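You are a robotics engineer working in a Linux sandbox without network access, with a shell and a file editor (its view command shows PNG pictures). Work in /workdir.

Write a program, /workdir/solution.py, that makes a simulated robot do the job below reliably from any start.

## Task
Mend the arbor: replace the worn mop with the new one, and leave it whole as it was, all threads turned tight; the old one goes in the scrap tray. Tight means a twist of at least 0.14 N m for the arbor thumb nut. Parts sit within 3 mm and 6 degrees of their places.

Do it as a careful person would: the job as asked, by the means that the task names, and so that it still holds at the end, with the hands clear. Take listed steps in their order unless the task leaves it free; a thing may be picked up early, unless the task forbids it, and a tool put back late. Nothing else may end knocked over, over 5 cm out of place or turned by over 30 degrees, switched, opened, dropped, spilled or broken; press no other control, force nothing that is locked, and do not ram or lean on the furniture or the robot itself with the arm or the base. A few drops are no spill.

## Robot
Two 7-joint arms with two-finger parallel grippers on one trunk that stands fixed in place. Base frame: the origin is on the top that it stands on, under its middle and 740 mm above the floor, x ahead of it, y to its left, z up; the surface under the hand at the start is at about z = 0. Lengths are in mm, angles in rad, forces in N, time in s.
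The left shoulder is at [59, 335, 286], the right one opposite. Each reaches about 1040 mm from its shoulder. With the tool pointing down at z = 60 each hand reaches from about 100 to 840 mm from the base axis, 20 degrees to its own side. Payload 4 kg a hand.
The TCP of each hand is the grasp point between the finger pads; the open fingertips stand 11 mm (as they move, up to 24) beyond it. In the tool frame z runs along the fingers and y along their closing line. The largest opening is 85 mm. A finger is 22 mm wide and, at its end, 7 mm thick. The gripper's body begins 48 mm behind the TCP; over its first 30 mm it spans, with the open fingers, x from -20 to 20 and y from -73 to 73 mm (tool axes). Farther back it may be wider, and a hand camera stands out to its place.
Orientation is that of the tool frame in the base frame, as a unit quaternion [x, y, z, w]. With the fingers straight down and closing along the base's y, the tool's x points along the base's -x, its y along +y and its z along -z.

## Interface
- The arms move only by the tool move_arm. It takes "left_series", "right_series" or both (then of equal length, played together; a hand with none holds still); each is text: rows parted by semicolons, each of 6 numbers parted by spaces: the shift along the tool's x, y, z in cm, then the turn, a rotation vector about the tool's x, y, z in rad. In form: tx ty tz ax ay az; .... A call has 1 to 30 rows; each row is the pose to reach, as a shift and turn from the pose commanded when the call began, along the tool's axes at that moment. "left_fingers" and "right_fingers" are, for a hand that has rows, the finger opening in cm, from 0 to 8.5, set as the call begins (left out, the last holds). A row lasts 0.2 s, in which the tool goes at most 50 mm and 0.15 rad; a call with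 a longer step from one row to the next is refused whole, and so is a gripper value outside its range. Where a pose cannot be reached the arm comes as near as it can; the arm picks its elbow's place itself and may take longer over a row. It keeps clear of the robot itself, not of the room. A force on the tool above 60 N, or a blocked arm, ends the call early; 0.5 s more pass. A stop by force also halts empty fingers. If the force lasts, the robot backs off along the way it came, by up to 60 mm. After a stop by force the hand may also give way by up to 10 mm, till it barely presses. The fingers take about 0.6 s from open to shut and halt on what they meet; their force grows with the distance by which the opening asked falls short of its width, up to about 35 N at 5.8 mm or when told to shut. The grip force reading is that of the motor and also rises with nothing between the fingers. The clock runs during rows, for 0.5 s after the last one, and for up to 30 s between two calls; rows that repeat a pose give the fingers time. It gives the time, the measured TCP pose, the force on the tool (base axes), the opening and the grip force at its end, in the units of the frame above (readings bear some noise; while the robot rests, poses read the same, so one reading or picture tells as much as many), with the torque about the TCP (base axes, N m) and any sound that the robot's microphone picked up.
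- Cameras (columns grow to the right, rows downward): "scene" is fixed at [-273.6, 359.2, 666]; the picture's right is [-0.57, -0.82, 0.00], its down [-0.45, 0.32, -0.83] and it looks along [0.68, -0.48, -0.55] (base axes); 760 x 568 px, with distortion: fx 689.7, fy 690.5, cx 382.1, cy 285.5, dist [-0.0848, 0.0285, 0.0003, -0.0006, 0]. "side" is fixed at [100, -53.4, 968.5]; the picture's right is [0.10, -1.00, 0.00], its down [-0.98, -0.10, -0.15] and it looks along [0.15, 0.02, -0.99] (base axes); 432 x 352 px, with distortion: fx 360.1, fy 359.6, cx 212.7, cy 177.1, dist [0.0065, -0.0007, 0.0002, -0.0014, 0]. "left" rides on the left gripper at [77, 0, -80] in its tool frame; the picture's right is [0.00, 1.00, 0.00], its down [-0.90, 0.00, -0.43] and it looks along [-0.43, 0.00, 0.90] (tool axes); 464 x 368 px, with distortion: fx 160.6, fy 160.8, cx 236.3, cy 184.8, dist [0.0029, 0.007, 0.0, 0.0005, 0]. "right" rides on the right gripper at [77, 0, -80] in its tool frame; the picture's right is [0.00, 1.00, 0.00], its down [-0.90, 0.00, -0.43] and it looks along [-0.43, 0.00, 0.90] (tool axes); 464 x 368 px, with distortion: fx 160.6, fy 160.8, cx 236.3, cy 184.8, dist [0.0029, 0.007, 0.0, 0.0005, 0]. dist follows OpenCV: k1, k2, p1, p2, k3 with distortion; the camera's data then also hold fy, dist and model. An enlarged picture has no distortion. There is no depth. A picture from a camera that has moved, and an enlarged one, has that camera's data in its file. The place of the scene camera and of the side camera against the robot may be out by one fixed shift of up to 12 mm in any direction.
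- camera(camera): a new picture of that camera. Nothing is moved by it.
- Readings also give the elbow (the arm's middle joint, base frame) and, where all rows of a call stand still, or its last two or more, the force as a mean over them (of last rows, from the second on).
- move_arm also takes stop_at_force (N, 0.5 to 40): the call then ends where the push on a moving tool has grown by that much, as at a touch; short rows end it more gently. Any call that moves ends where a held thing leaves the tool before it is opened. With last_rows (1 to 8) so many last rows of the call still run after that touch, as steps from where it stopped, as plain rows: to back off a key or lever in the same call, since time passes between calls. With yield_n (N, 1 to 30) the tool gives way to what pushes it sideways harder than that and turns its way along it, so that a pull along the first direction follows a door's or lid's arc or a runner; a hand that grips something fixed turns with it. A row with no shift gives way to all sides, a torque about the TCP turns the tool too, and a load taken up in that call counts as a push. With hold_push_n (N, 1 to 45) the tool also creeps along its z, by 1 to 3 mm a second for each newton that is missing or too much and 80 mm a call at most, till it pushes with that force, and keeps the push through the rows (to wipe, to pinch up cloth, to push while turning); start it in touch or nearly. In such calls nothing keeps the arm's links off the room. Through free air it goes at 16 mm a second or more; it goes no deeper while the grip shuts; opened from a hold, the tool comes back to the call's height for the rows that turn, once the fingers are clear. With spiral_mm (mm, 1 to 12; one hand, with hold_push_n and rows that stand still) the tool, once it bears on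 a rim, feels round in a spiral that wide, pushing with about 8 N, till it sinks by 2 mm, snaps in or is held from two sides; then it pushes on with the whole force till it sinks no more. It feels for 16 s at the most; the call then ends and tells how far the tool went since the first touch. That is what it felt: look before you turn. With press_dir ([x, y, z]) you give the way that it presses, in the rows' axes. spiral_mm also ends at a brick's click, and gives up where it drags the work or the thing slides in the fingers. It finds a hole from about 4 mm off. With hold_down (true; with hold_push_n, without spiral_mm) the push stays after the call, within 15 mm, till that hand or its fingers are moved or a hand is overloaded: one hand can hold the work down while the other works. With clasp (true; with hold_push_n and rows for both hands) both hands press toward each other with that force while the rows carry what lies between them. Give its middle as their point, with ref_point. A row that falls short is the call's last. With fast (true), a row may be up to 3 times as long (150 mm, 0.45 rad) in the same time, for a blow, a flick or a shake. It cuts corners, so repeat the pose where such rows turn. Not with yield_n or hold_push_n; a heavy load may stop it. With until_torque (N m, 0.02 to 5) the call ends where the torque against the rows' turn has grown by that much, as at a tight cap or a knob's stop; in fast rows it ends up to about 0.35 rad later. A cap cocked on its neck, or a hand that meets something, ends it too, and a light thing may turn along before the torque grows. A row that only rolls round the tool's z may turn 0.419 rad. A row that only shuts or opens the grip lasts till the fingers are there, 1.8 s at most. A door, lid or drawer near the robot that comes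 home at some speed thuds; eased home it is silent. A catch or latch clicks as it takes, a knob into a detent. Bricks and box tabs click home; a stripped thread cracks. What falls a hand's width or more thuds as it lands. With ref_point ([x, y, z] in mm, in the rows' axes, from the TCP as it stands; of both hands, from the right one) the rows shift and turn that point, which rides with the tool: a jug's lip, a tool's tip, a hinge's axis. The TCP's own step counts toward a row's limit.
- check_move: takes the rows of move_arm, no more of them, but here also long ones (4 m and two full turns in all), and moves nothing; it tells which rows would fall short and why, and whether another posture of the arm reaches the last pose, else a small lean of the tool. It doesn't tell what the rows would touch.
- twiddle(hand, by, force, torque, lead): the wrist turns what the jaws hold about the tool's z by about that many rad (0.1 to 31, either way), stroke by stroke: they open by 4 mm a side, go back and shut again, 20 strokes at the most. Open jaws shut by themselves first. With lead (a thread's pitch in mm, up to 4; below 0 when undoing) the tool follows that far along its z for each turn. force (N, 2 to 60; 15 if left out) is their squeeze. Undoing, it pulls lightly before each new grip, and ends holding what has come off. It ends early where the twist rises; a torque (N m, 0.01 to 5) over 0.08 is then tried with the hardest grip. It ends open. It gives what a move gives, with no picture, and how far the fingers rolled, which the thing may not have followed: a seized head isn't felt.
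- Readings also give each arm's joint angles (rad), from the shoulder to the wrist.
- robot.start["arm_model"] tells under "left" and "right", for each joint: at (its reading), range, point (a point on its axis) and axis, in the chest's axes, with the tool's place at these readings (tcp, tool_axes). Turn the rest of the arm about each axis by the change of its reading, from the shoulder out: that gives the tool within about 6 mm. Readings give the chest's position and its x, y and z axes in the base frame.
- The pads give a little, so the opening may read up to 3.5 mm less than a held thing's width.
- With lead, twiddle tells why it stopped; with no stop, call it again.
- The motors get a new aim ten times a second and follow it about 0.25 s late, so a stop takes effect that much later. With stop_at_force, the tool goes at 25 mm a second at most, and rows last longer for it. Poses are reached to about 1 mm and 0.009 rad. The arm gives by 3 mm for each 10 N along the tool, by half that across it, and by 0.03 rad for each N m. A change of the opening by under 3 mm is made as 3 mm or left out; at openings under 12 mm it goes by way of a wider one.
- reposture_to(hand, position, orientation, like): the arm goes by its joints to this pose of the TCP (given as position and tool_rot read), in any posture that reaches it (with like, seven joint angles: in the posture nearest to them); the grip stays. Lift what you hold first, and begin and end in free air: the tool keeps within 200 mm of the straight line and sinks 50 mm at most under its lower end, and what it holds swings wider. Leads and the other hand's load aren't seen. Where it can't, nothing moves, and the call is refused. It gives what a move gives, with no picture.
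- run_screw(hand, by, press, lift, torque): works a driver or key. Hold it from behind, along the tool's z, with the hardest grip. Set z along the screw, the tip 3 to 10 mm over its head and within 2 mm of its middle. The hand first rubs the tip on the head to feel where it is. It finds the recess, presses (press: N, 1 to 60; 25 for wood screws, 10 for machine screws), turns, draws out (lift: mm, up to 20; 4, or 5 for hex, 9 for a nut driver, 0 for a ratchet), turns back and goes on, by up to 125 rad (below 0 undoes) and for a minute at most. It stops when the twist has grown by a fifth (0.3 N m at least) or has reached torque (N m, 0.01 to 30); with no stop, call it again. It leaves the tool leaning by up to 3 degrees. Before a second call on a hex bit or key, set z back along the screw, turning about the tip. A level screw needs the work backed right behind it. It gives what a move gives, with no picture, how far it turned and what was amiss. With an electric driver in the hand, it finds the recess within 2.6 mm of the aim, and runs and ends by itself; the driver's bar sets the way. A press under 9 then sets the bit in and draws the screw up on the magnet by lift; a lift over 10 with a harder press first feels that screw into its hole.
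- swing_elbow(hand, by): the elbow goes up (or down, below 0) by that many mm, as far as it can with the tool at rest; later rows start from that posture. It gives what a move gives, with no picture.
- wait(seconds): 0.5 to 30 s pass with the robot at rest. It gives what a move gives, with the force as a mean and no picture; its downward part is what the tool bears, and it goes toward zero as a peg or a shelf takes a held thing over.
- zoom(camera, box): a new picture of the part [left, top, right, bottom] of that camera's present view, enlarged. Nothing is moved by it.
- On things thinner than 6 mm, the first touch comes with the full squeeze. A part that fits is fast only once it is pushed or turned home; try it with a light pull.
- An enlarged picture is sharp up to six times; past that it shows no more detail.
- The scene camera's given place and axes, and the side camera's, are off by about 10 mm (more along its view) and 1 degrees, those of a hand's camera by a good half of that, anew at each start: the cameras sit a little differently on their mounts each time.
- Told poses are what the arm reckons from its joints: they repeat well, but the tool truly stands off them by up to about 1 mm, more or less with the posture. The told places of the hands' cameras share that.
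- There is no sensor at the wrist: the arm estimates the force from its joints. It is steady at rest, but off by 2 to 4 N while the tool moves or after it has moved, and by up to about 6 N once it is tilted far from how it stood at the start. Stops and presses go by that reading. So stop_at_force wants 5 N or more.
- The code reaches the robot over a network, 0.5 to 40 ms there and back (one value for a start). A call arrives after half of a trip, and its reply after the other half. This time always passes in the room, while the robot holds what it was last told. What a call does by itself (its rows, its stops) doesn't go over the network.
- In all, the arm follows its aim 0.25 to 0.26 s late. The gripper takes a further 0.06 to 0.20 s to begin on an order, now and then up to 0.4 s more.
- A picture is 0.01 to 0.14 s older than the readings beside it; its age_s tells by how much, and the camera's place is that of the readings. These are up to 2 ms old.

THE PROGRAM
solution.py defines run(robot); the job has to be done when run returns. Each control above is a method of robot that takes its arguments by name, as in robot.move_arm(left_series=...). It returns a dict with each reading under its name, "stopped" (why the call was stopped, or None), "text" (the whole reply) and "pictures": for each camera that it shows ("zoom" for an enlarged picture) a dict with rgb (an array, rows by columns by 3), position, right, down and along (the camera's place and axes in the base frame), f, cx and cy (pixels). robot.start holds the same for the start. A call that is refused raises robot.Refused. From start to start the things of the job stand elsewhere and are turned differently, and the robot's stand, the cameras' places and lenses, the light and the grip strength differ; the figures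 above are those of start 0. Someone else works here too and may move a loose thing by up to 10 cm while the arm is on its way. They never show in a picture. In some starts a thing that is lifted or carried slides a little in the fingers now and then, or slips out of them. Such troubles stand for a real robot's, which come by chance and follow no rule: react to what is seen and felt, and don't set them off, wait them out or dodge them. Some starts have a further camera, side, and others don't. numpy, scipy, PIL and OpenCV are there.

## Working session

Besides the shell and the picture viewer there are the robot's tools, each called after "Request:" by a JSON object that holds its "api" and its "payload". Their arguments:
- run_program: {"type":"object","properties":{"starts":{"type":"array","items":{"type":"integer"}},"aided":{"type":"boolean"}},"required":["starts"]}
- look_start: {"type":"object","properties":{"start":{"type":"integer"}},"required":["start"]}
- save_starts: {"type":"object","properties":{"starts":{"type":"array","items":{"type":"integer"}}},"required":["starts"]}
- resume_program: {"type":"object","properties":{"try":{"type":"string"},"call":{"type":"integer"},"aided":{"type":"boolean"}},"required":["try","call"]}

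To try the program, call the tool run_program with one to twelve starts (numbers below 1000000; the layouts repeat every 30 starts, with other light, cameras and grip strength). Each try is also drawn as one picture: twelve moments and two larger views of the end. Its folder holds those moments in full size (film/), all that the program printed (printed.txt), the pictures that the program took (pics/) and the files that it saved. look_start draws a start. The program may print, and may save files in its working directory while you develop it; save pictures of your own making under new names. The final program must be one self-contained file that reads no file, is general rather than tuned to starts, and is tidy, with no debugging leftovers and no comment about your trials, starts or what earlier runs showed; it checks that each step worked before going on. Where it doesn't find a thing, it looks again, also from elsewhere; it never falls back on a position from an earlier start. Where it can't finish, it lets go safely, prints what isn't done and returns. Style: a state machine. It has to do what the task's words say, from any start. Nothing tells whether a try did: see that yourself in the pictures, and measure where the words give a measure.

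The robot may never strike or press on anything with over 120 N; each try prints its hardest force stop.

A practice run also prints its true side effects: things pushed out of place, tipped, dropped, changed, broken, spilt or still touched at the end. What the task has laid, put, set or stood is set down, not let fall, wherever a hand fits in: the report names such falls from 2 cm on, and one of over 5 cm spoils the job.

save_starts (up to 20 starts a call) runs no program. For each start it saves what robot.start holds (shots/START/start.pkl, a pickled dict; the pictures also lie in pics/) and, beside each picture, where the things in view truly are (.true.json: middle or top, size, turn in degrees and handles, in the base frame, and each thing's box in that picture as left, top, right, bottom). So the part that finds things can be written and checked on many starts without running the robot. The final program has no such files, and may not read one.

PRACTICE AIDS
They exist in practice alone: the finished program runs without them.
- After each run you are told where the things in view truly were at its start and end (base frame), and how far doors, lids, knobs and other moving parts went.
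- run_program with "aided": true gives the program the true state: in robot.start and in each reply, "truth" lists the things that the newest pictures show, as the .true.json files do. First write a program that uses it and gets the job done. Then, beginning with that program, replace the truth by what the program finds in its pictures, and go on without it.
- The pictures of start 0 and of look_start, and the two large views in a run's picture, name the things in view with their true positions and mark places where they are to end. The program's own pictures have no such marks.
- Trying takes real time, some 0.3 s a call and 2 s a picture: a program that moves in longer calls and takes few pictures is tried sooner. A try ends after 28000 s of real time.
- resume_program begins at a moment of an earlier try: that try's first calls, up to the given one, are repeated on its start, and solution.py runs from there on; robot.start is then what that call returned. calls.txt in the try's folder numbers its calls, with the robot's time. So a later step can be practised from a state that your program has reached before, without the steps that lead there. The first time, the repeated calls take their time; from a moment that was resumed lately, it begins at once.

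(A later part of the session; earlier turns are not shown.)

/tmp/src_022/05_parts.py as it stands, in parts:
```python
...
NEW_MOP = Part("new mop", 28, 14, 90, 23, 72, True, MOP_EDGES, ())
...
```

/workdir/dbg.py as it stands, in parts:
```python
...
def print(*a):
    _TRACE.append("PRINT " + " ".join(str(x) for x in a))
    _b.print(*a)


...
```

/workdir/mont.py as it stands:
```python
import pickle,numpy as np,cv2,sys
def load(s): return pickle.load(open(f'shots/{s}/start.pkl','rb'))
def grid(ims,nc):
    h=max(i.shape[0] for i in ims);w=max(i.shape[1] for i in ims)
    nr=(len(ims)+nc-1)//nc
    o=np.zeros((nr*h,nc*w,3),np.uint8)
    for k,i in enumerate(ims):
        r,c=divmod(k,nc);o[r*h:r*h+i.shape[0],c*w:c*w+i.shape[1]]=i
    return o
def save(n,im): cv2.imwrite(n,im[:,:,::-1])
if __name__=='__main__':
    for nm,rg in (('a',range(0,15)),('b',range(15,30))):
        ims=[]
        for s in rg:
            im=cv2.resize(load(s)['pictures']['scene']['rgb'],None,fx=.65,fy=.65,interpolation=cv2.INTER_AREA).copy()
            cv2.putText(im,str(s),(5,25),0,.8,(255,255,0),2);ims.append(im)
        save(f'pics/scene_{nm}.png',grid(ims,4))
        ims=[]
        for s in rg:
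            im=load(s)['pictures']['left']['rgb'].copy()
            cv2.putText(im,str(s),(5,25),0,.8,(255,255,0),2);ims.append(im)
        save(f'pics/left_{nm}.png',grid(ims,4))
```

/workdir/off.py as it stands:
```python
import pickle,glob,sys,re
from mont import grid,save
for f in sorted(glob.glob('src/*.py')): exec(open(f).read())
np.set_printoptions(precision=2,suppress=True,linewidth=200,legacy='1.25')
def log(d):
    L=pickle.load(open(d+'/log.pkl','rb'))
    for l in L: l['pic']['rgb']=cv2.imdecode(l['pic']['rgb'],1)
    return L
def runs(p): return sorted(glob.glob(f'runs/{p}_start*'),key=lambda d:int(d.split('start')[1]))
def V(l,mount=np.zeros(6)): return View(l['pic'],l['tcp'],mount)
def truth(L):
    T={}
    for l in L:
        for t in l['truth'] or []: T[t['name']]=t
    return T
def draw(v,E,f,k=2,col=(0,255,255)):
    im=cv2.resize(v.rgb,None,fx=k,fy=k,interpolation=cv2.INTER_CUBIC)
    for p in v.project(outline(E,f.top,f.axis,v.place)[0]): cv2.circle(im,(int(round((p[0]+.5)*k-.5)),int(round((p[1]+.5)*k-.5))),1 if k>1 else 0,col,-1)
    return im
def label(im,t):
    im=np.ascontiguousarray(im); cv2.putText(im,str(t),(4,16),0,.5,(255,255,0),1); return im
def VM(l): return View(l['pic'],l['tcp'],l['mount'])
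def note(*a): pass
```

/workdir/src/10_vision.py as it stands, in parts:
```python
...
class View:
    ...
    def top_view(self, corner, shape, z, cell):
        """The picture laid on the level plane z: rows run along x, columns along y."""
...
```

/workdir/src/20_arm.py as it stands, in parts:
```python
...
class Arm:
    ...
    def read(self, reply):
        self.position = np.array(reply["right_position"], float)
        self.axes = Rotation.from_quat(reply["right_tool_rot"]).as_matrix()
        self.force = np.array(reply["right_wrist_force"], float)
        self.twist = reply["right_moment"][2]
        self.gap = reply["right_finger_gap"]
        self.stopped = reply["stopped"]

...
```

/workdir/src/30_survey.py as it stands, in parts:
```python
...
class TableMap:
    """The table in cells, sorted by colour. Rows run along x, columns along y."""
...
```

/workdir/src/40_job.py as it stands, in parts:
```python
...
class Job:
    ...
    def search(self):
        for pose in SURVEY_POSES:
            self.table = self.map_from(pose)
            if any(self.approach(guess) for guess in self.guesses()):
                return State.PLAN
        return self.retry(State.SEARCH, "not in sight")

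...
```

Request:
{"api": "run_program", "payload": {"starts": [104,105,106,109,110,112,113,115,117,118,127,120]}}

```text
start 104: the program ran to its end; ended at 647 s after 371 calls; force stops 0; side effects: none; picture: runs/029_start104/film.png
truly, at the start (base frame, mm): polishing arbor middle [287.0, -32.0, 70.0], turned -63.0 degrees; felt wheel middle [287.0, -32.0, 72.0], turned -63.0 degrees; new mop middle [342.0, 183.0, 12.0], turned -137.0 degrees; arbor flange middle [287.0, -32.0, 108.0], turned -63.0 degrees; arbor collar middle [287.0, -32.0, 120.0], turned -63.0 degrees; arbor thumb nut middle [287.0, -32.0, 136.0], turned -63.0 degrees; worn mop middle [287.0, -32.0, 97.0], turned -63.0 degrees; scrap top [268.0, -186.0, 4.0], turned -89.0 degrees; arbor leaflet middle [556.0, 24.0, 133.0], turned -90.0 degrees; stamping block middle [600.0, -520.0, 15.0], turned -82.0 degrees; scrap tray middle [268.0, -186.0, 14.0], turned -89.0 degrees; mop peg board middle [241.0, 229.0, 10.0], turned -90.0 degrees
truly, at the end (base frame, mm): polishing arbor middle [287.0, -31.0, 70.0], turned -63.0 degrees; felt wheel middle [287.0, -31.0, 72.0], turned -63.0 degrees; new mop middle [286.0, -32.0, 97.0], turned -109.0 degrees; arbor flange middle [287.0, -31.0, 108.0], turned -69.0 degrees; arbor collar middle [287.0, -31.0, 120.0], turned -76.0 degrees; arbor thumb nut middle [287.0, -31.0, 136.0], turned -112.0 degrees; worn mop middle [269.0, -186.0, 11.0], turned -91.0 degrees; scrap top [268.0, -186.0, 4.0], turned -89.0 degrees; duster middle [268.0, 500.0, 23.0], its own corners [[304.0, 523.0, 1.0], [247.0, 582.0, 1.0], [290.0, 588.0, 28.0], [219.0, 419.0, 1.0]], 18% lying open; arbor leaflet middle [556.0, 24.0, 133.0],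 turned -90.0 degrees; mop peg board middle [241.0, 229.0, 10.0], turned -90.0 degrees; scrap tray middle [268.0, -186.0, 14.0], turned -89.0 degrees
thumb nut: it slipped out
new mop: it leaned when it was gripped
The arbor is mended and the worn mop lies in the scrap tray.

start 105: the program ran to its end; ended at 621 s after 361 calls; force stops 0; side effects: none; picture: runs/029_start105/film.png
truly, at the start (base frame, mm): polishing arbor middle [178.0, -46.0, 70.0], turned -74.0 degrees; felt wheel middle [178.0, -46.0, 72.0], turned -74.0 degrees; new mop middle [361.0, 248.0, 17.0], turned 87.0 degrees; arbor flange middle [178.0, -46.0, 108.0], turned -74.0 degrees; arbor collar middle [178.0, -46.0, 120.0], turned -74.0 degrees; arbor thumb nut middle [178.0, -46.0, 136.0], turned -74.0 degrees; worn mop middle [178.0, -46.0, 97.0], turned -74.0 degrees; scrap top [313.0, -237.0, 4.0], turned -75.0 degrees; arbor leaflet middle [594.0, -45.0, 133.0], turned -94.0 degrees; scrap tray middle [313.0, -237.0, 14.0], turned -75.0 degrees; mop peg board middle [293.0, 238.0, 10.0], turned -84.0 degrees
truly, at the end (base frame, mm): polishing arbor middle [178.0, -46.0, 70.0], turned -74.0 degrees; felt wheel middle [178.0, -46.0, 72.0], turned -74.0 degrees; new mop middle [178.0, -46.0, 97.0], turned 96.0 degrees; arbor flange middle [178.0, -46.0, 108.0], turned -64.0 degrees; arbor collar middle [178.0, -46.0, 120.0], turned -71.0 degrees; arbor thumb nut middle [178.0, -46.0, 136.0], turned 48.0 degrees; worn mop middle [314.0, -237.0, 11.0], turned -121.0 degrees; scrap top [313.0, -237.0, 4.0], turned -75.0 degrees; duster middle [318.0, 499.0, 23.0], its own corners [[354.0, 523.0, 1.0], [297.0, 582.0, 1.0], [340.0, 588.0, 28.0],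 [269.0, 419.0, 1.0]], 18% lying open; mop peg board middle [293.0, 238.0, 10.0], turned -84.0 degrees; arbor leaflet middle [594.0, -45.0, 133.0], turned -94.0 degrees; scrap tray middle [313.0, -237.0, 14.0], turned -75.0 degrees
flange: it slipped out
new mop: it slipped out
The arbor is mended and the worn mop lies in the scrap tray.

start 106: the program ran to its end; ended at 633 s after 342 calls; force stops 0; side effects: none; picture: runs/029_start106/film.png
truly, at the start (base frame, mm): polishing arbor middle [214.0, 66.0, 70.0], turned -116.0 degrees; arbor flange middle [214.0, 66.0, 62.0], turned -116.0 degrees; felt wheel middle [214.0, 66.0, 72.0], turned -116.0 degrees; brass spacer middle [214.0, 66.0, 84.0], turned -116.0 degrees; new mop middle [255.0, 242.0, 17.0], turned 89.0 degrees; arbor flange middle [214.0, 66.0, 108.0], turned -116.0 degrees; arbor collar middle [214.0, 66.0, 120.0], turned -116.0 degrees; arbor thumb nut middle [214.0, 66.0, 136.0], turned -116.0 degrees; worn mop middle [214.0, 66.0, 97.0], turned -116.0 degrees; scrap top [260.0, -100.0, 4.0], turned -90.0 degrees; arbor leaflet middle [560.0, 80.0, 133.0], turned -91.0 degrees; scrap tray middle [260.0, -100.0, 14.0], turned -90.0 degrees; copper wire spool middle [625.0, 675.0, 24.0], turned 90.0 degrees; duster middle [268.0, 600.0, 23.0], its own corners [[304.0, 623.0, 1.0], [247.0, 682.0, 1.0], [290.0, 688.0, 28.0], [219.0, 519.0, 1.0]], 18% lying open; mop peg board middle [240.0, 310.0, 10.0], turned -90.0 degrees
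truly, at the end (base frame, mm): polishing arbor middle [214.0, 67.0, 70.0], turned -116.0 degrees; arbor flange middle [214.0, 67.0, 62.0], turned -116.0 degrees; felt wheel middle [214.0, 67.0, 72.0], turned -116.0 degrees; brass spacer middle [214.0, 67.0, 84.0], turned -116.0 degrees; new mop middle [214.0, 67.0, 97.0], turned 133.0 degrees; arbor flange middle [214.0, 67.0, 108.0], turned -118.0 degrees; arbor collar middle [213.0, 67.0, 120.0], turned -115.0 degrees; arbor thumb nut middle [214.0, 67.0, 136.0], turned -3.0 degrees; worn mop middle [260.0, -100.0, 11.0], turned -161.0 degrees; scrap top [260.0, -100.0, 4.0], turned -90.0 degrees; duster middle [268.0, 600.0, 23.0], its own corners [[304.0, 623.0, 1.0], [247.0, 682.0, 1.0], [290.0, 688.0, 28.0], [219.0, 519.0, 1.0]], 18% lying open; scrap tray middle [260.0, -100.0, 14.0], turned -90.0 degrees; arbor leaflet middle [560.0, 80.0, 133.0], turned -91.0 degrees; mop peg board middle [240.0, 310.0, 10.0], turned -90.0 degrees
The arbor is mended and the worn mop lies in the scrap tray.

start 109: the program ran to its end; ended at 999 s after 541 calls; force stops 0; side effects: none; picture: runs/029_start109/film.png
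truly, at the start (base frame, mm): polishing arbor middle [299.0, 29.0, 70.0], turned -78.0 degrees; felt wheel middle [299.0, 29.0, 72.0], turned -78.0 degrees; new mop middle [420.0, 169.0, 7.0], turned -21.0 degrees; arbor flange middle [299.0, 29.0, 108.0], turned -78.0 degrees; arbor collar middle [299.0, 29.0, 120.0], turned -78.0 degrees; arbor thumb nut middle [299.0, 29.0, 136.0], turned -78.0 degrees; worn mop middle [299.0, 29.0, 97.0], turned -78.0 degrees; scrap top [319.0, -157.0, 4.0], turned -67.0 degrees; arbor leaflet middle [592.0, 32.0, 133.0], turned -86.0 degrees; scrap tray middle [319.0, -157.0, 14.0], turned -67.0 degrees; mop peg board middle [232.0, 287.0, 10.0], turned -100.0 degrees
truly, at the end (base frame, mm): polishing arbor middle [299.0, 29.0, 70.0], turned -78.0 degrees; felt wheel middle [299.0, 29.0, 72.0], turned -77.0 degrees; new mop middle [298.0, 28.0, 97.0], turned 17.0 degrees; arbor flange middle [299.0, 29.0, 108.0], turned -90.0 degrees; arbor collar middle [299.0, 28.0, 120.0], turned -73.0 degrees; arbor thumb nut middle [299.0, 29.0, 136.0], turned 105.0 degrees; worn mop middle [319.0, -153.0, 11.0], turned -110.0 degrees; scrap top [319.0, -153.0, 4.0], turned -67.0 degrees; duster middle [318.0, 549.0, 22.0], its own corners [[354.0, 573.0, 1.0], [297.0, 632.0, 1.0], [339.0, 639.0, 28.0], [269.0, 469.0, 1.0]], 19% lying open; scrap tray middle [319.0, -153.0, 14.0], turned -67.0 degrees; arbor leaflet middle [592.0, 32.0, 133.0], turned -86.0 degrees; mop peg board middle [232.0, 287.0, 10.0], turned -100.0 degrees
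thumb nut: it slipped out
flange: it slipped out
thumb nut: laid down to stand it upright
thumb nut: it slipped out
thumb nut: laid down to stand it upright
thumb nut: laid down to stand it upright
The arbor is mended and the worn mop lies in the scrap tray.

start 110: the program ran to its end; ended at 668 s after 376 calls; force stops 0; side effects: none; picture: runs/029_start110/film.png
truly, at the start (base frame, mm): polishing arbor middle [242.0, 0.0, 70.0], turned -104.0 degrees; felt wheel middle [242.0, 0.0, 72.0], turned -104.0 degrees; new mop middle [367.0, 204.0, 15.0], turned -116.0 degrees; arbor flange middle [242.0, 0.0, 108.0], turned -104.0 degrees; arbor collar middle [242.0, 0.0, 120.0], turned -104.0 degrees; arbor thumb nut middle [242.0, 0.0, 136.0], turned -104.0 degrees; worn mop middle [242.0, 0.0, 97.0], turned -104.0 degrees; scrap top [315.0, -184.0, 4.0], turned -95.0 degrees; arbor leaflet middle [568.0, 21.0, 133.0], turned -76.0 degrees; scrap tray middle [315.0, -184.0, 14.0], turned -95.0 degrees; mop peg board middle [287.0, 306.0, 10.0], turned -92.0 degrees
truly, at the end (base frame, mm): polishing arbor middle [242.0, 0.0, 70.0], turned -104.0 degrees; felt wheel middle [242.0, 0.0, 72.0], turned -104.0 degrees; new mop middle [242.0, 1.0, 97.0], turned -80.0 degrees; arbor flange middle [242.0, 1.0, 108.0], turned -101.0 degrees; arbor collar middle [241.0, 0.0, 120.0], turned -28.0 degrees; arbor thumb nut middle [242.0, 0.0, 136.0], turned 10.0 degrees; worn mop middle [316.0, -184.0, 11.0], turned -141.0 degrees; scrap top [315.0, -184.0, 4.0], turned -95.0 degrees; duster middle [318.0, 550.0, 23.0], its own corners [[354.0, 573.0, 1.0], [297.0, 632.0, 1.0], [340.0, 638.0, 28.0], [269.0, 469.0, 1.0]], 18% lying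 open; arbor leaflet middle [568.0, 21.0, 133.0], turned -76.0 degrees; scrap tray middle [315.0, -184.0, 14.0], turned -95.0 degrees; mop peg board middle [287.0, 306.0, 10.0], turned -92.0 degrees
new mop: it leaned when it was gripped
thumb nut: it slipped out
The arbor is mended and the worn mop lies in the scrap tray.

start 112: the program ran to its end; ended at 618 s after 354 calls; force stops 0; side effects: none; picture: runs/029_start112/film.png
truly, at the start (base frame, mm): polishing arbor middle [246.0, 17.0, 70.0], turned -107.0 degrees; felt wheel middle [246.0, 17.0, 72.0], turned -107.0 degrees; new mop middle [393.0, 242.0, 7.0], turned -179.0 degrees; arbor flange middle [246.0, 17.0, 108.0], turned -107.0 degrees; arbor collar middle [246.0, 17.0, 120.0], turned -107.0 degrees; arbor thumb nut middle [246.0, 17.0, 136.0], turned -107.0 degrees; worn mop middle [246.0, 17.0, 97.0], turned -107.0 degrees; scrap top [318.0, -151.0, 4.0], turned -109.0 degrees; arbor leaflet middle [615.0, -1.0, 133.0], turned -88.0 degrees; scrap tray middle [318.0, -151.0, 14.0], turned -109.0 degrees; mop peg board middle [268.0, 264.0, 10.0], turned -70.0 degrees
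truly, at the end (base frame, mm): polishing arbor middle [246.0, 17.0, 70.0], turned -107.0 degrees; felt wheel middle [246.0, 17.0, 72.0], turned -107.0 degrees; new mop middle [246.0, 17.0, 97.0], turned -132.0 degrees; arbor flange middle [247.0, 17.0, 108.0], turned -100.0 degrees; arbor collar middle [246.0, 18.0, 120.0], turned -107.0 degrees; arbor thumb nut middle [246.0, 17.0, 136.0], turned 11.0 degrees; worn mop middle [320.0, -150.0, 11.0], turned -136.0 degrees; scrap top [318.0, -151.0, 4.0], turned -109.0 degrees; duster middle [318.0, 550.0, 23.0], its own corners [[354.0, 573.0, 1.0], [297.0, 632.0, 1.0], [340.0, 638.0, 28.0], [269.0, 469.0, 1.0]], 18% lying open; scrap tray middle [318.0, -151.0, 14.0], turned -109.0 degrees; arbor leaflet middle [615.0, -1.0, 133.0], turned -88.0 degrees; mop peg board middle [268.0, 264.0, 10.0], turned -70.0 degrees
The arbor is mended and the worn mop lies in the scrap tray.

start 113: the program ran to its end; ended at 617 s after 348 calls; force stops 0; side effects: none; picture: runs/029_start113/film.png
truly, at the start (base frame, mm): polishing arbor middle [263.0, 10.0, 70.0], turned -110.0 degrees; felt wheel middle [263.0, 10.0, 72.0], turned -110.0 degrees; new mop middle [410.0, 220.0, 7.0], turned 54.0 degrees; arbor flange middle [263.0, 10.0, 108.0], turned -110.0 degrees; arbor collar middle [263.0, 10.0, 120.0], turned -110.0 degrees; arbor thumb nut middle [263.0, 10.0, 136.0], turned -110.0 degrees; worn mop middle [263.0, 10.0, 97.0], turned -110.0 degrees; scrap top [313.0, -178.0, 4.0], turned -71.0 degrees; arbor leaflet middle [605.0, 38.0, 133.0], turned -87.0 degrees; scrap tray middle [313.0, -178.0, 14.0], turned -71.0 degrees; mop peg board middle [235.0, 292.0, 10.0], turned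 -80.0 degrees
truly, at the end (base frame, mm): polishing arbor middle [263.0, 10.0, 70.0], turned -110.0 degrees; felt wheel middle [263.0, 10.0, 72.0], turned -110.0 degrees; new mop middle [263.0, 11.0, 97.0], turned 88.0 degrees; arbor flange middle [263.0, 10.0, 108.0], turned -110.0 degrees; arbor collar middle [263.0, 10.0, 120.0], turned -110.0 degrees; arbor thumb nut middle [263.0, 10.0, 136.0], turned 4.0 degrees; worn mop middle [314.0, -178.0, 11.0], turned -144.0 degrees; scrap top [313.0, -178.0, 4.0], turned -71.0 degrees; duster middle [318.0, 550.0, 23.0], its own corners [[354.0, 573.0, 1.0], [297.0, 632.0, 1.0], [340.0, 638.0, 28.0], [269.0, 469.0, 1.0]], 18% lying open; scrap tray middle [313.0, -178.0, 14.0], turned -71.0 degrees; arbor leaflet middle [605.0, 38.0, 133.0], turned -87.0 degrees; mop peg board middle [235.0, 292.0, 10.0], turned -80.0 degrees
The arbor is mended and the worn mop lies in the scrap tray.

start 115: the program ran to its end; ended at 635 s after 347 calls; force stops 0; side effects: none; picture: runs/029_start115/film.png
truly, at the start (base frame, mm): polishing arbor middle [240.0, -4.0, 70.0], turned -87.0 degrees; felt wheel middle [240.0, -4.0, 72.0], turned -87.0 degrees; new mop middle [372.0, 199.0, 14.0], turned -178.0 degrees; arbor flange middle [240.0, -4.0, 108.0], turned -87.0 degrees; arbor collar middle [240.0, -4.0, 120.0], turned -87.0 degrees; arbor thumb nut middle [240.0, -4.0, 136.0], turned -87.0 degrees; worn mop middle [240.0, -4.0, 97.0], turned -87.0 degrees; scrap top [310.0, -150.0, 4.0], turned -90.0 degrees; arbor leaflet middle [600.0, 110.0, 133.0], turned -90.0 degrees; mop peg board middle [283.0, 283.0, 10.0], turned -90.0 degrees; scrap tray middle [310.0, -150.0, 14.0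], turned -90.0 degrees
truly, at the end (base frame, mm): polishing arbor middle [240.0, -4.0, 70.0], turned -87.0 degrees; felt wheel middle [240.0, -4.0, 72.0], turned -87.0 degrees; new mop middle [239.0, -4.0, 97.0], turned -141.0 degrees; arbor flange middle [240.0, -4.0, 108.0], turned -87.0 degrees; arbor collar middle [240.0, -4.0, 120.0], turned -91.0 degrees; arbor thumb nut middle [240.0, -4.0, 136.0], turned 23.0 degrees; worn mop middle [309.0, -149.0, 11.0], turned -123.0 degrees; scrap top [310.0, -150.0, 4.0], turned -90.0 degrees; duster middle [318.0, 550.0, 23.0], its own corners [[354.0, 573.0, 1.0], [297.0, 632.0, 1.0], [340.0, 638.0, 28.0], [269.0, 469.0, 1.0]], 18% lying open; scrap tray middle [310.0, -150.0, 14.0], turned -90.0 degrees; arbor leaflet middle [600.0, 110.0, 133.0], turned -90.0 degrees; mop peg board middle [283.0, 283.0, 10.0], turned -90.0 degrees
new mop: it leaned when it was gripped
The arbor is mended and the worn mop lies in the scrap tray.

start 117: the program ran to its end; ended at 601 s after 332 calls; force stops 0; side effects: none; picture: runs/029_start117/film.png
truly, at the start (base frame, mm): polishing arbor middle [269.0, -83.0, 70.0], turned -49.0 degrees; felt wheel middle [269.0, -83.0, 72.0], turned -49.0 degrees; new mop middle [347.0, 141.0, 17.0], turned 42.0 degrees; arbor flange middle [269.0, -83.0, 108.0], turned -49.0 degrees; arbor collar middle [269.0, -83.0, 120.0], turned -49.0 degrees; arbor thumb nut middle [269.0, -83.0, 136.0], turned -49.0 degrees; worn mop middle [269.0, -83.0, 97.0], turned -49.0 degrees; scrap top [313.0, -259.0, 4.0], turned -88.0 degrees; arbor leaflet middle [600.0, -69.0, 133.0], turned -90.0 degrees; scrap tray middle [313.0, -259.0, 14.0], turned -88.0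 degrees
truly, at the end (base frame, mm): polishing arbor middle [269.0, -83.0, 70.0], turned -49.0 degrees; felt wheel middle [269.0, -83.0, 72.0], turned -48.0 degrees; new mop middle [269.0, -83.0, 97.0], turned 80.0 degrees; arbor flange middle [269.0, -84.0, 108.0], turned -56.0 degrees; arbor collar middle [270.0, -83.0, 120.0], turned -39.0 degrees; arbor thumb nut middle [269.0, -83.0, 136.0], turned 68.0 degrees; worn mop middle [314.0, -260.0, 11.0], turned -83.0 degrees; scrap top [313.0, -259.0, 4.0], turned -88.0 degrees; mop peg board middle [271.0, 181.0, 10.0], turned -88.0 degrees; duster middle [318.0, 449.0, 23.0], its own corners [[354.0, 473.0, 1.0], [297.0, 532.0, 1.0], [340.0, 538.0, 28.0], [269.0, 369.0, 1.0]], 18% lying open; arbor leaflet middle [600.0, -69.0, 133.0], turned -90.0 degrees; scrap tray middle [313.0, -259.0, 14.0], turned -88.0 degrees
The arbor is mended and the worn mop lies in the scrap tray.

start 118: the program ran to its end; ended at 670 s after 376 calls; force stops 0; side effects: none; picture: runs/029_start118/film.png
truly, at the start (base frame, mm): polishing arbor middle [327.0, 9.0, 70.0], turned -116.0 degrees; felt wheel middle [327.0, 9.0, 72.0], turned -116.0 degrees; new mop middle [405.0, 210.0, 7.0], turned -122.0 degrees; arbor flange middle [327.0, 9.0, 108.0], turned -116.0 degrees; arbor collar middle [327.0, 9.0, 120.0], turned -116.0 degrees; arbor thumb nut middle [327.0, 9.0, 136.0], turned -116.0 degrees; worn mop middle [327.0, 9.0, 97.0], turned -116.0 degrees; scrap top [315.0, -169.0, 4.0], turned -90.0 degrees; arbor leaflet middle [577.0, -46.0, 133.0], turned -88.0 degrees; scrap tray middle [315.0, -169.0, 14.0], turned -90.0 degrees; mop peg board middle [270.0, 270.0, 10.0], turned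 -77.0 degrees
truly, at the end (base frame, mm): polishing arbor middle [327.0, 9.0, 70.0], turned -116.0 degrees; felt wheel middle [327.0, 9.0, 72.0], turned -116.0 degrees; new mop middle [327.0, 9.0, 97.0], turned -67.0 degrees; arbor flange middle [327.0, 9.0, 108.0], turned -117.0 degrees; arbor collar middle [327.0, 10.0, 120.0], turned -117.0 degrees; arbor thumb nut middle [327.0, 9.0, 136.0], turned 2.0 degrees; worn mop middle [315.0, -168.0, 11.0], turned -143.0 degrees; scrap top [315.0, -169.0, 4.0], turned -90.0 degrees; duster middle [318.0, 550.0, 23.0], its own corners [[354.0, 573.0, 1.0], [297.0, 632.0, 1.0], [340.0, 638.0, 28.0], [269.0, 469.0, 1.0]], 18% lying open; arbor leaflet middle [577.0, -46.0, 133.0], turned -88.0 degrees; scrap tray middle [315.0, -169.0, 14.0], turned -90.0 degrees; mop peg board middle [270.0, 270.0, 10.0], turned -77.0 degrees
The arbor is mended and the worn mop lies in the scrap tray.

start 127: the program ran to its end; ended at 2547 s after 1303 calls; force stops 0; side effects: none; picture: runs/029_start127/film.png
truly, at the start (base frame, mm): polishing arbor middle [208.0, 18.0, 70.0], turned -58.0 degrees; felt wheel middle [208.0, 18.0, 72.0], turned -58.0 degrees; new mop middle [330.0, 189.0, 13.0], turned 138.0 degrees; arbor flange middle [208.0, 18.0, 108.0], turned -58.0 degrees; arbor collar middle [208.0, 18.0, 120.0], turned -58.0 degrees; arbor thumb nut middle [208.0, 18.0, 136.0], turned -58.0 degrees; worn mop middle [208.0, 18.0, 97.0], turned -58.0 degrees; scrap top [270.0, -175.0, 4.0], turned -92.0 degrees; arbor leaflet middle [541.0, 129.0, 133.0], turned -96.0 degrees; scrap tray middle [270.0, -175.0, 14.0], turned -92.0 degrees; mop peg board middle [227.0, 282.0, 10.0],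 turned -87.0 degrees; stamping block middle [600.0, -470.0, 15.0], turned -82.0 degrees
truly, at the end (base frame, mm): polishing arbor middle [208.0, 18.0, 70.0], turned -58.0 degrees; felt wheel middle [208.0, 18.0, 72.0], turned -58.0 degrees; new mop middle [330.0, 189.0, 13.0], turned 138.0 degrees; arbor flange middle [322.0, -55.0, 4.0], turned -36.0 degrees; arbor collar middle [471.0, -126.0, 8.0], turned -44.0 degrees; arbor thumb nut middle [307.0, 90.0, 7.0], turned -4.0 degrees; worn mop middle [208.0, 18.0, 97.0], turned -63.0 degrees; scrap top [270.0, -175.0, 4.0], turned -92.0 degrees; duster middle [268.0, 550.0, 23.0], its own corners [[304.0, 573.0, 1.0], [247.0, 632.0, 1.0], [290.0, 638.0, 28.0], [219.0, 469.0, 1.0]], 18% lying open; arbor leaflet middle [541.0, 129.0, 133.0], turned -96.0 degrees; scrap tray middle [270.0, -175.0, 14.0], turned -92.0 degrees; mop peg board middle [227.0, 282.0, 10.0], turned -87.0 degrees
flange: it slipped out onto the spindle
flange: it slipped out
flange: not in sight
flange: not in sight
flange: not in sight
flange: not in sight
flange: not in sight
flange: not in sight
flange: not in sight
Not done: the new mop is not on the arbor; the flange is not on the arbor; the collar is not on the arbor; the thumb nut is not on the arbor; the worn mop is not in the scrap tray; the thumb nut has not been turned tight.

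start 120: the program ran to its end; ended at 655 s after 381 calls; force stops 0; side effects: none; picture: runs/029_start120/film.png
truly, at the start (base frame, mm): polishing arbor middle [203.0, 10.0, 70.0], turned -67.0 degrees; arbor flange middle [203.0, 10.0, 62.0], turned -67.0 degrees; felt wheel middle [203.0, 10.0, 72.0], turned -67.0 degrees; brass spacer middle [203.0, 10.0, 84.0], turned -67.0 degrees; new mop middle [380.0, 181.0, 13.0], turned 161.0 degrees; arbor flange middle [203.0, 10.0, 108.0], turned -67.0 degrees; arbor collar middle [203.0, 10.0, 120.0], turned -67.0 degrees; arbor thumb nut middle [203.0, 10.0, 136.0], turned -67.0 degrees; worn mop middle [203.0, 10.0, 97.0], turned -67.0 degrees; scrap top [319.0, -165.0, 4.0], turned -95.0 degrees; arbor leaflet middle [589.0, 73.0, 133.0], turned -82.0 degrees; mop peg board middle [283.0, 264.0, 10.0], turned -88.0 degrees; scrap tray middle [319.0, -165.0, 14.0], turned -95.0 degrees
truly, at the end (base frame, mm): polishing arbor middle [203.0, 10.0, 70.0], turned -67.0 degrees; arbor flange middle [203.0, 10.0, 62.0], turned -67.0 degrees; felt wheel middle [203.0, 10.0, 72.0], turned -67.0 degrees; brass spacer middle [203.0, 10.0, 84.0], turned -67.0 degrees; new mop middle [204.0, 11.0, 97.0], turned -158.0 degrees; arbor flange middle [329.0, -35.0, 4.0], turned -178.0 degrees; arbor collar middle [160.0, 120.0, 8.0], turned -127.0 degrees; arbor thumb nut middle [210.0, -108.0, 7.0], turned -22.0 degrees; worn mop middle [320.0, -166.0, 11.0], turned -108.0 degrees; scrap top [319.0, -165.0, 4.0], turned -95.0 degrees; duster middle [318.0, 550.0, 23.0], its own corners [[354.0, 573.0, 1.0], [297.0, 632.0, 1.0], [340.0, 638.0, 28.0], [269.0, 469.0, 1.0]], 18% lying open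; scrap tray middle [319.0, -165.0, 14.0], turned -95.0 degrees; arbor leaflet middle [589.0, 73.0, 133.0], turned -82.0 degrees; mop peg board middle [283.0, 264.0, 10.0], turned -88.0 degrees
new mop: it leaned when it was gripped
flange: it does not show in the fingers
flange: it does not show in the fingers
flange: it does not show in the fingers
flange: it does not show in the fingers
flange: it does not show in the fingers
flange: it does not show in the fingers
flange: it does not show in the fingers
Not done: the flange is not on the arbor; the collar is not on the arbor; the thumb nut is not on the arbor; the thumb nut has not been turned tight.
```

```bash
cd /workdir; cat sl.py tr.py; grep -n -E "STATE|PRINT|NOTE (sight|held|fits|colours) flange" runs/029_start120/trace.txt | sed -n '/FIT_ON flange/,$p' | head -40 | cut -c1-200
```

```text
"""python sl.py RUN 'indices' [W] : pictures of a run's log"""
import pickle,sys,cv2,numpy as np
from mont import grid,save
L=pickle.load(open('runs/'+sys.argv[1]+'/log.pkl','rb'))
idx=eval(sys.argv[2]); W=int(sys.argv[3]) if len(sys.argv)>3 else 380
ims=[]
for i in idx:
    im=cv2.imdecode(L[i]['pic']['rgb'],1); im=cv2.resize(im,(W,int(W*0.79)),interpolation=cv2.INTER_AREA).copy()
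    cv2.putText(im,f"{i} #{L[i]['n']} {L[i]['state'][0]}",(5,20),0,.6,(255,255,0),2); ims.append(im)
save('pics/log.png',grid(ims,max(1,1540//W)))
"""python tr.py RUN FROM TO : compact trace"""
import sys,re
a,b=int(sys.argv[2]),int(sys.argv[3]); n=0
for l in open(f'runs/{sys.argv[1]}/trace.txt'):
    m=re.match(r'  #(\d+)',l) or re.search(r'after (\d+)$',l)
    if m: n=int(m[1])
    if a<=n<=b and 'picture' not in l:
        l=re.sub(r't[\d.]+ (move|roll) ','',l.rstrip()); l=l.replace("'stop_at_force': ",'sf').replace("'right_fingers': ",'f').replace('stopped in row','row').replace(' (right hand)','')
        l=re.sub(r'the force on the tool changed by as much as was asked;[^\[]*','force ',l); l=re.sub(r' Mz \S+| j7 \S+ E \[[^]]*\] j3 \S+','',l) if len(sys.argv)<5 else l
        print(l.strip()[:230])
324:STATE FIT_ON flange after 227
334:    NOTE fits flange 1 [(0.74, 0)]
335:    NOTE colours flange 0.74 0.56 -0.05
336:    NOTE sight flange [230.54  33.85 172.4 ] None
337:PRINT flange: it does not show in the fingers
338:STATE SET_DOWN flange after 232
348:    NOTE fits flange 1 [(0.93, 0)]
349:    NOTE colours flange 0.93 0.41 0.15
350:    NOTE sight flange [330. -36.   4.] ([330.44 -35.48   9.22] [-0. -0.  1.] 0.93)
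351:STATE LOCATE flange after 241
354:    NOTE fits flange 1 [(0.94, 0)]
355:    NOTE colours flange 0.94 0.39 0.15
356:    NOTE sight flange [330.64 -36.08   4.  ] ([330.72 -35.34   9.22] [-0. -0.  1.] 0.94)
357:STATE GRASP flange after 243
363:STATE LIFT flange after 248
366:STATE FIT_ON flange after 250
376:    NOTE fits flange 1 [(0.73, 0)]
377:    NOTE colours flange 0.73 0.54 -0.06
378:    NOTE sight flange [230.61  34.05 173.1 ] None
379:PRINT flange: it does not show in the fingers
380:STATE SET_DOWN flange after 255
390:    NOTE fits flange 1 [(0.93, 0)]
391:    NOTE colours flange 0.93 0.39 0.17
392:    NOTE sight flange [330. -36.   4.] ([330.08 -34.87   9.48] [-0. -0.  1.] 0.93)
393:STATE LOCATE flange after 264
396:    NOTE fits flange 1 [(0.93, 0)]
397:    NOTE colours flange 0.93 0.37 0.16
398:    NOTE sight flange [330.32 -35.6    4.  ] ([329.85 -35.09   9.28] [-0. -0.  1.] 0.93)
399:STATE GRASP flange after 266
405:STATE LIFT flange after 271
408:STATE FIT_ON flange after 273
418:    NOTE fits flange 1 [(0.74, 0)]
419:    NOTE colours flange 0.74 0.55 -0.04
420:    NOTE sight flange [230.88  34.21 172.9 ] None
421:PRINT flange: it does not show in the fingers
422:STATE SET_DOWN flange after 278
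432:    NOTE fits flange 1 [(0.93, 0)]
433:    NOTE colours flange 0.93 0.39 0.16
434:    NOTE sight flange [330. -36.   4.] ([330.15 -34.98   9.32] [-0. -0.  1.] 0.93)
435:STATE LOCATE flange after 287
```

```bash
cd /workdir; grep -n -E "STATE|PRINT|NOTE (sight|held|blot)" runs/029_start127/trace.txt | sed -n '/collar/,$p' | head -70 | cut -c1-200
```

```text
122:STATE LOCATE collar after 102
129:    NOTE sight collar [207.11  17.25 120.  ] ([207.57  17.83 127.83] [0. 0. 1.] 0.63)
130:STATE GRASP collar after 106
136:STATE LIFT collar after 111
139:STATE SET_DOWN collar after 113
150:    NOTE sight collar [312. -48.   8.] ([311.51 -48.05  17.25] [0. 0. 1.] 0.76)
151:STATE LOCATE flange after 121
158:    NOTE sight flange [207.5   17.76 108.  ] ([207.02  17.08 113.46] [-0.  0.  1.] 0.75)
159:STATE GRASP flange after 125
165:STATE LIFT flange after 130
167:STATE LOST flange after 131
172:    NOTE sight flange [207.55  17.58 108.  ] ([206.84  16.7  113.35] [-0.  0.  1.] 0.73)
173:PRINT flange: it slipped out onto the spindle
174:STATE LOCATE flange after 133
179:    NOTE sight flange [207.28  17.11 108.  ] ([207.01  16.67 113.22] [-0.  0.  1.] 0.75)
180:STATE GRASP flange after 135
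186:STATE LIFT flange after 140
189:STATE SET_DOWN flange after 142
191:STATE LOST flange after 143
196:    NOTE sight flange [207.44  17.09 108.  ] None
197:PRINT flange: it slipped out
198:STATE SEARCH flange after 146
203:    NOTE blot [319.49 -55.54  12.  ] -9.28
204:    NOTE blot [323.47 173.2   12.  ] 64.92
207:    NOTE sight flange [323.47 173.2    8.  ] None
208:    NOTE blot [325.46 207.01  12.  ] 98.56
213:    NOTE sight flange [325.46 207.01   8.  ] None
214:    NOTE blot [ 88.77 304.47  12.  ] -53.05
220:    NOTE sight flange [323.47 173.2    8.  ] None
229:    NOTE sight flange [323.47 173.2    8.  ] None
236:    NOTE sight flange [316.6  162.74  34.  ] None
243:    NOTE sight flange [316.6  162.74  34.  ] None
250:    NOTE sight flange [325.46 207.01   8.  ] None
257:    NOTE sight flange [325.46 207.01   8.  ] None
265:    NOTE sight flange [318.44 194.12  34.  ] None
273:    NOTE sight flange [318.44 194.12  34.  ] None
279:    NOTE blot [319.92 -52.66  12.  ] -10.79
280:    NOTE blot [311.97 186.01  12.  ] 76.22
283:    NOTE sight flange [311.97 186.01   8.  ] None
284:    NOTE blot [341.8  178.06  12.  ] 74.83
288:    NOTE sight flange [341.8  178.06   8.  ] None
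289:    NOTE blot [333.85 207.89  12.  ] 101.03
292:    NOTE sight flange [333.85 207.89   8.  ] None
298:    NOTE sight flange [311.97 186.01   8.  ] None
305:    NOTE sight flange [311.97 186.01   8.  ] None
312:    NOTE sight flange [311.56 186.17  34.  ] None
320:    NOTE sight flange [311.56 186.17  34.  ] None
329:    NOTE sight flange [341.8  178.06   8.  ] None
338:    NOTE sight flange [341.8  178.06   8.  ] None
346:    NOTE sight flange [339.24 178.78  34.  ] None
353:    NOTE sight flange [339.24 178.78  34.  ] None
360:    NOTE sight flange [333.85 207.89   8.  ] None
367:    NOTE sight flange [333.85 207.89   8.  ] None
374:    NOTE sight flange [331.86 206.47  34.  ] None
382:    NOTE sight flange [331.86 206.47  34.  ] None
388:    NOTE blot [321.91 -58.35  12.  ] -5.58
389:    NOTE blot [321.91 174.37  12.  ] 65.78
392:    NOTE sight flange [321.91 174.37   8.  ] None
393:    NOTE blot [321.91 210.17  12.  ] 101.19
398:    NOTE sight flange [321.91 210.17   8.  ] None
399:    NOTE blot [349.76 186.3   12.  ] 85.52
402:    NOTE sight flange [349.76 186.3    8.  ] None
409:    NOTE sight flange [321.91 174.37   8.  ] None
418:    NOTE sight flange [321.91 174.37   8.  ] None
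425:    NOTE sight flange [320.78 153.13  34.  ] None
432:    NOTE sight flange [320.78 153.13  34.  ] None
439:    NOTE sight flange [321.91 210.17   8.  ] None
446:    NOTE sight flange [321.91 210.17   8.  ] None
454:    NOTE sight flange [320.78 186.37  34.  ] None
462:    NOTE sight flange [320.78 186.37  34.  ] None
```

```bash
cd /workdir; ls shots | wc -l; cat > t20.py <<'EOF'
from off import *
import collections
for d in runs('028')+runs('029'):
    L=pickle.load(open(d+'/log.pkl','rb'))[:2]
    for l in L: l['pic']['rgb']=cv2.imdecode(l['pic']['rgb'],1)
    vs=[VM(l) for l in L]; m=TableMap(vs)
    top,seen=vs[0].top_view(m.CORNER,m.SHAPE,m.LEVEL,m.CELL); top2,seen2=vs[1].top_view(m.CORNER,m.SHAPE,m.LEVEL,m.CELL)
    px=np.log(np.vstack([top[seen&m.bare],top2[seen2&m.bare]])+8); t=np.median(px,0)
    w=m.coloured_like[NEW_MOP]; px=np.log(np.vstack([top[seen&w],top2[seen2&w]])+8); wh=np.median(px,0)
    D=collections.defaultdict(list)
    for n,s,a,b in re.findall(r'NOTE colours ([a-z ]+) (\S+) (\S+) (\S+)',open(d+'/trace.txt').read()):
        if float(s)>0.65: D[n].append(float(a))
    print(d[5:].ljust(13),'table',np.exp(t).round(),'r-b %.2f'%(t[0]-t[2]),'white r-g %.2f r-b %.2f'%(wh[0]-wh[1],wh[0]-wh[2]),' '.join('%s %.2f..%.2f'%(k.split()[-1][:3] if 'mop' not in k else k[:3],min(v),max(v)) for k,v in D.items()))
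EOF
python t20.py; python sl.py 029_start120 '[0,1,36,37,38,39,40,41]' 380
```

```text
30
028_start7    table [57. 72. 60.] r-b -0.04 white r-g 0.03 r-b 0.11 nut 1.90..2.22 col -0.06..0.24 fla 0.13..0.49 wor 1.27..1.39 new 1.19..1.60 whe 1.43..1.43
028_start10   table [58. 73. 61.] r-b -0.05 white r-g 0.02 r-b 0.12 nut 1.59..2.43 col 0.06..0.22 fla -0.02..1.43 wor 1.25..1.59 new 1.34..1.67
028_start13   table [77. 94. 78.] r-b -0.02 white r-g 0.03 r-b 0.13 nut 2.25..2.28 col -0.03..0.36 fla 0.02..0.41 wor 1.16..1.64 new 1.08..1.61
028_start14   table [50. 66. 58.] r-b -0.15 white r-g 0.00 r-b 0.04 nut 0.63..2.11 col -0.27..-0.13 fla -0.04..0.15 wor 1.11..1.25 new 1.05..1.47
028_start15   table [63. 80. 72.] r-b -0.14 white r-g 0.03 r-b 0.09 nut 2.20..2.32 col -0.29..0.15 fla -0.05..0.35 wor 1.03..1.11 new 0.98..1.56 whe 1.11..1.11
028_start16   table [57. 75. 63.] r-b -0.11 white r-g 0.01 r-b 0.08 nut 0.40..2.27 col -0.36..-0.06 fla -0.01..0.49 wor 1.08..1.31 new 1.11..1.51 whe 1.54..1.54
028_start19   table [61. 74. 58.] r-b 0.04 white r-g 0.05 r-b 0.19 nut 1.05..2.25 col 0.36..0.36
028_start20   table [70. 87. 78.] r-b -0.10 white r-g 0.02 r-b 0.07 nut 1.62..2.27 col -0.29..0.05 fla -0.03..0.33 wor 1.10..1.22 new 1.02..1.55 whe 1.32..1.32
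029_start104  table [56. 78. 73.] r-b -0.27 white r-g -0.05 r-b -0.04 nut 0.48..2.09 col -0.62..-0.46 fla -0.17..0.04 wor 1.00..1.00 new 0.88..1.34
029_start105  table [64. 81. 70.] r-b -0.10 white r-g 0.02 r-b 0.11 nut 2.14..2.32 col -0.15..0.25 fla -0.05..0.43 wor 1.14..1.26 new 0.99..1.53 whe 1.26..1.26
029_start106  table [58. 76. 67.] r-b -0.15 white r-g 0.00 r-b 0.06 nut 2.09..2.28 col -0.32..-0.21 fla 0.09..0.41 wor 1.15..1.28 new 1.05..1.58
029_start109  table [66. 79. 65.] r-b 0.02 white r-g 0.07 r-b 0.20 nut 1.03..2.43 col 0.09..0.31 fla 0.11..0.33 wor 1.29..1.40 new 1.21..1.73
029_start110  table [64. 90. 86.] r-b -0.29 white r-g -0.04 r-b -0.05 nut 0.86..2.19 col -0.66..-0.26 fla -0.17..0.21 wor 1.05..1.10 new 0.94..1.46 whe 1.18..1.18
029_start112  table [62. 80. 72.] r-b -0.14 white r-g 0.03 r-b 0.10 nut 2.14..2.26 col -0.45..-0.07 fla -0.04..0.39 wor 1.08..1.27 new 1.09..1.55 whe 1.43..1.43
029_start113  table [61. 81. 74.] r-b -0.20 white r-g 0.01 r-b 0.07 nut 2.13..2.24 col -0.48..0.15 fla -0.10..0.31 wor 1.13..1.18 new 1.02..1.57 whe 1.35..1.35
029_start115  table [51. 70. 64.] r-b -0.22 white r-g 0.00 r-b 0.05 nut 2.04..2.20 col -0.41..-0.26 fla -0.11..0.33 wor 1.12..1.27 new 1.06..1.50
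029_start117  table [54. 72. 66.] r-b -0.21 white r-g -0.01 r-b 0.04 nut 1.96..2.10 col -0.39..-0.21 fla -0.14..0.24 wor 1.15..1.17 new 0.98..1.48
029_start118  table [58. 75. 66.] r-b -0.13 white r-g 0.02 r-b 0.09 nut 1.96..2.23 col -0.23..-0.13 fla -0.01..0.28 wor 1.17..1.25 new -0.10..1.60
029_start120  table [56. 68. 52.] r-b 0.07 white r-g 0.07 r-b 0.23 nut 2.18..2.24 col 0.29..0.44 fla 0.23..0.57 wor 1.38..1.44 new 1.22..1.66
029_start127  table [59. 73. 61.] r-b -0.04 white r-g 0.02 r-b 0.07 nut 2.05..2.10 col 0.29..0.29 fla 0.11..1.68
```

View /workdir/pics/log.png

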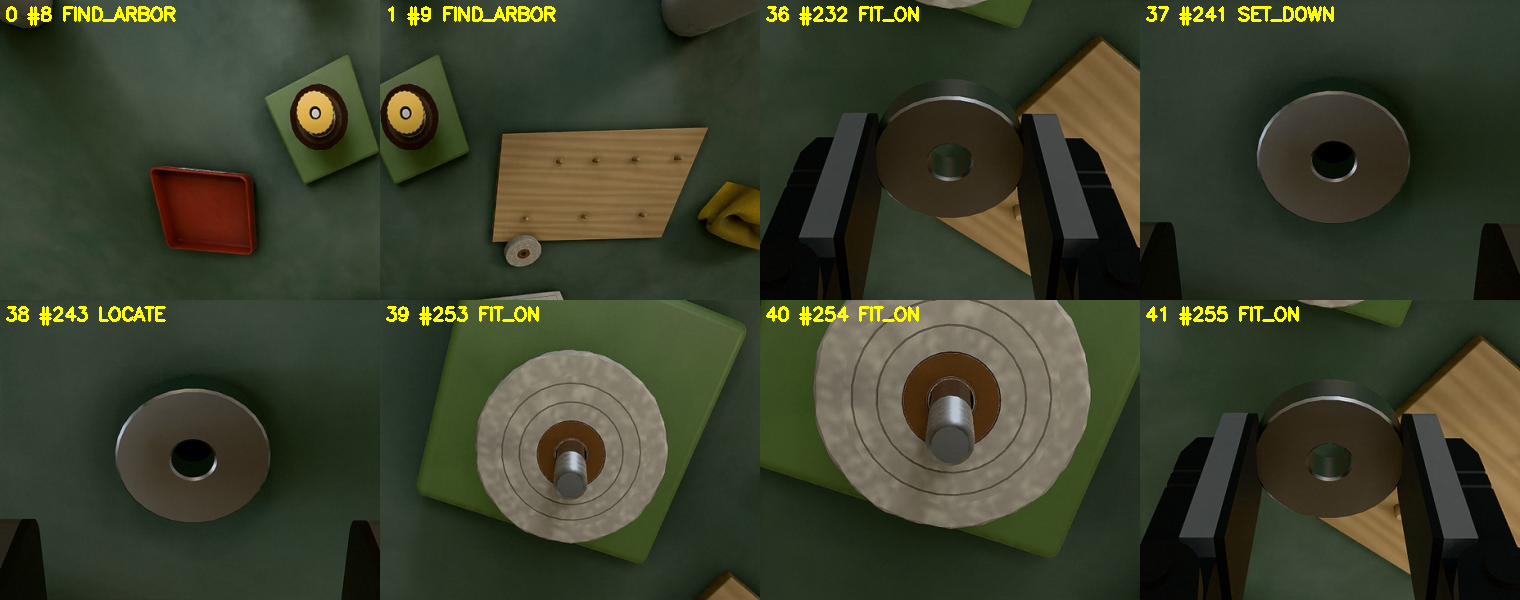

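```bash
cd /workdir; cat > t21.py <<'EOF'
from off import *
ims=[]
for d in runs('028')+runs('029'):
    T=open(d+'/trace.txt').read().split('\n'); L=None; pic=None
    for i,l in enumerate(T):
        m=re.match(r'  #\d+ picture (\d+)',l)
        if m: pic=int(m[1])
        m=re.search(r'NOTE colours ([a-z ]+) (\S+) (\S+) (\S+)',l)
        if m and ((m[1]=='thumb nut' and float(m[3])<1.3) or (m[1] in('flange','collar') and float(m[3])>0.6) or (m[1]=='new mop' and float(m[3])<0.8)):
            L=L or pickle.load(open(d+'/log.pkl','rb'))
            s=next(x for x in T[i:] if 'NOTE sight' in x)
            im=cv2.resize(cv2.imdecode(L[pic]['pic']['rgb'],1),(250,198),interpolation=cv2.INTER_AREA)
            ims.append(label(im,f"{len(ims)} {m[1][-6:]} {m[2]} {m[3]} {m[4]}"))
            if len(ims)<=24: print(len(ims)-1,d[5:],s.strip()[11:])
print(len(ims)); save('pics/log.png',grid(ims[:24],6))
EOF
python t21.py
```

```text
0 028_start10 flange [361.95 -21.44 108.  ] None
1 028_start14 thumb nut [182.86 -38.45  11.  ] ([180.21 -37.88  18.33] [0. 0. 1.] 0.89)
2 028_start14 thumb nut [182.86 -38.45  11.  ] ([180.21 -37.88  18.33] [0. 0. 1.] 0.89)
3 028_start14 thumb nut [182.86 -38.45  11.  ] ([180.21 -37.88  18.33] [0. 0. 1.] 0.89)
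4 028_start14 thumb nut [184.81 -36.5   11.  ] ([180.86 -37.6   18.27] [0. 0. 1.] 0.89)
5 028_start14 thumb nut [184.81 -36.5   11.  ] ([180.86 -37.6   18.27] [0. 0. 1.] 0.89)
6 028_start14 thumb nut [184.81 -36.5   11.  ] ([180.86 -37.6   18.27] [0. 0. 1.] 0.89)
7 028_start16 thumb nut [324.65  24.81  16.45] None
8 028_start16 thumb nut [324.65  24.81  16.45] None
9 028_start16 thumb nut [324.65  24.81  16.45] None
10 028_start16 thumb nut [324.65  24.81  16.45] None
11 028_start16 thumb nut [324.65  24.81  16.45] None
12 028_start16 thumb nut [324.65  24.81  16.45] None
13 028_start19 thumb nut [185.1   55.44  11.  ] ([187.31  54.65  18.85] [ 0. -0.  1.] 0.89)
14 028_start19 thumb nut [185.1   55.44  11.  ] ([187.31  54.65  18.85] [ 0. -0.  1.] 0.89)
15 028_start19 thumb nut [185.1   55.44  11.  ] ([187.31  54.65  18.85] [ 0. -0.  1.] 0.89)
16 028_start19 thumb nut [185.1   55.44  11.  ] ([187.31  54.65  18.85] [ 0. -0.  1.] 0.89)
17 029_start104 thumb nut [171.22  24.15  11.  ] ([169.32  22.78  17.87] [ 0. -0.  1.] 0.89)
18 029_start104 thumb nut [171.22  24.15  11.  ] ([169.32  22.78  17.87] [ 0. -0.  1.] 0.89)
19 029_start104 thumb nut [169.32  22.78  10.87] ([169.58  22.53   5.49] [ 0.  0. -1.] 0.64)
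20 029_start104 thumb nut [169.32  22.78  10.87] ([169.58  22.53   5.49] [ 0.  0. -1.] 0.64)
21 029_start104 thumb nut [169.32  22.78  10.87] ([169.58  22.53   5.49] [ 0.  0. -1.] 0.64)
22 029_start104 thumb nut [169.32  22.2   11.69] ([169.59  22.78  15.49] [-0. -0.  1.] 0.85)
23 029_start104 thumb nut [169.32  22.2   11.69] ([169.59  22.78  15.49] [-0. -0.  1.] 0.85)
172
```

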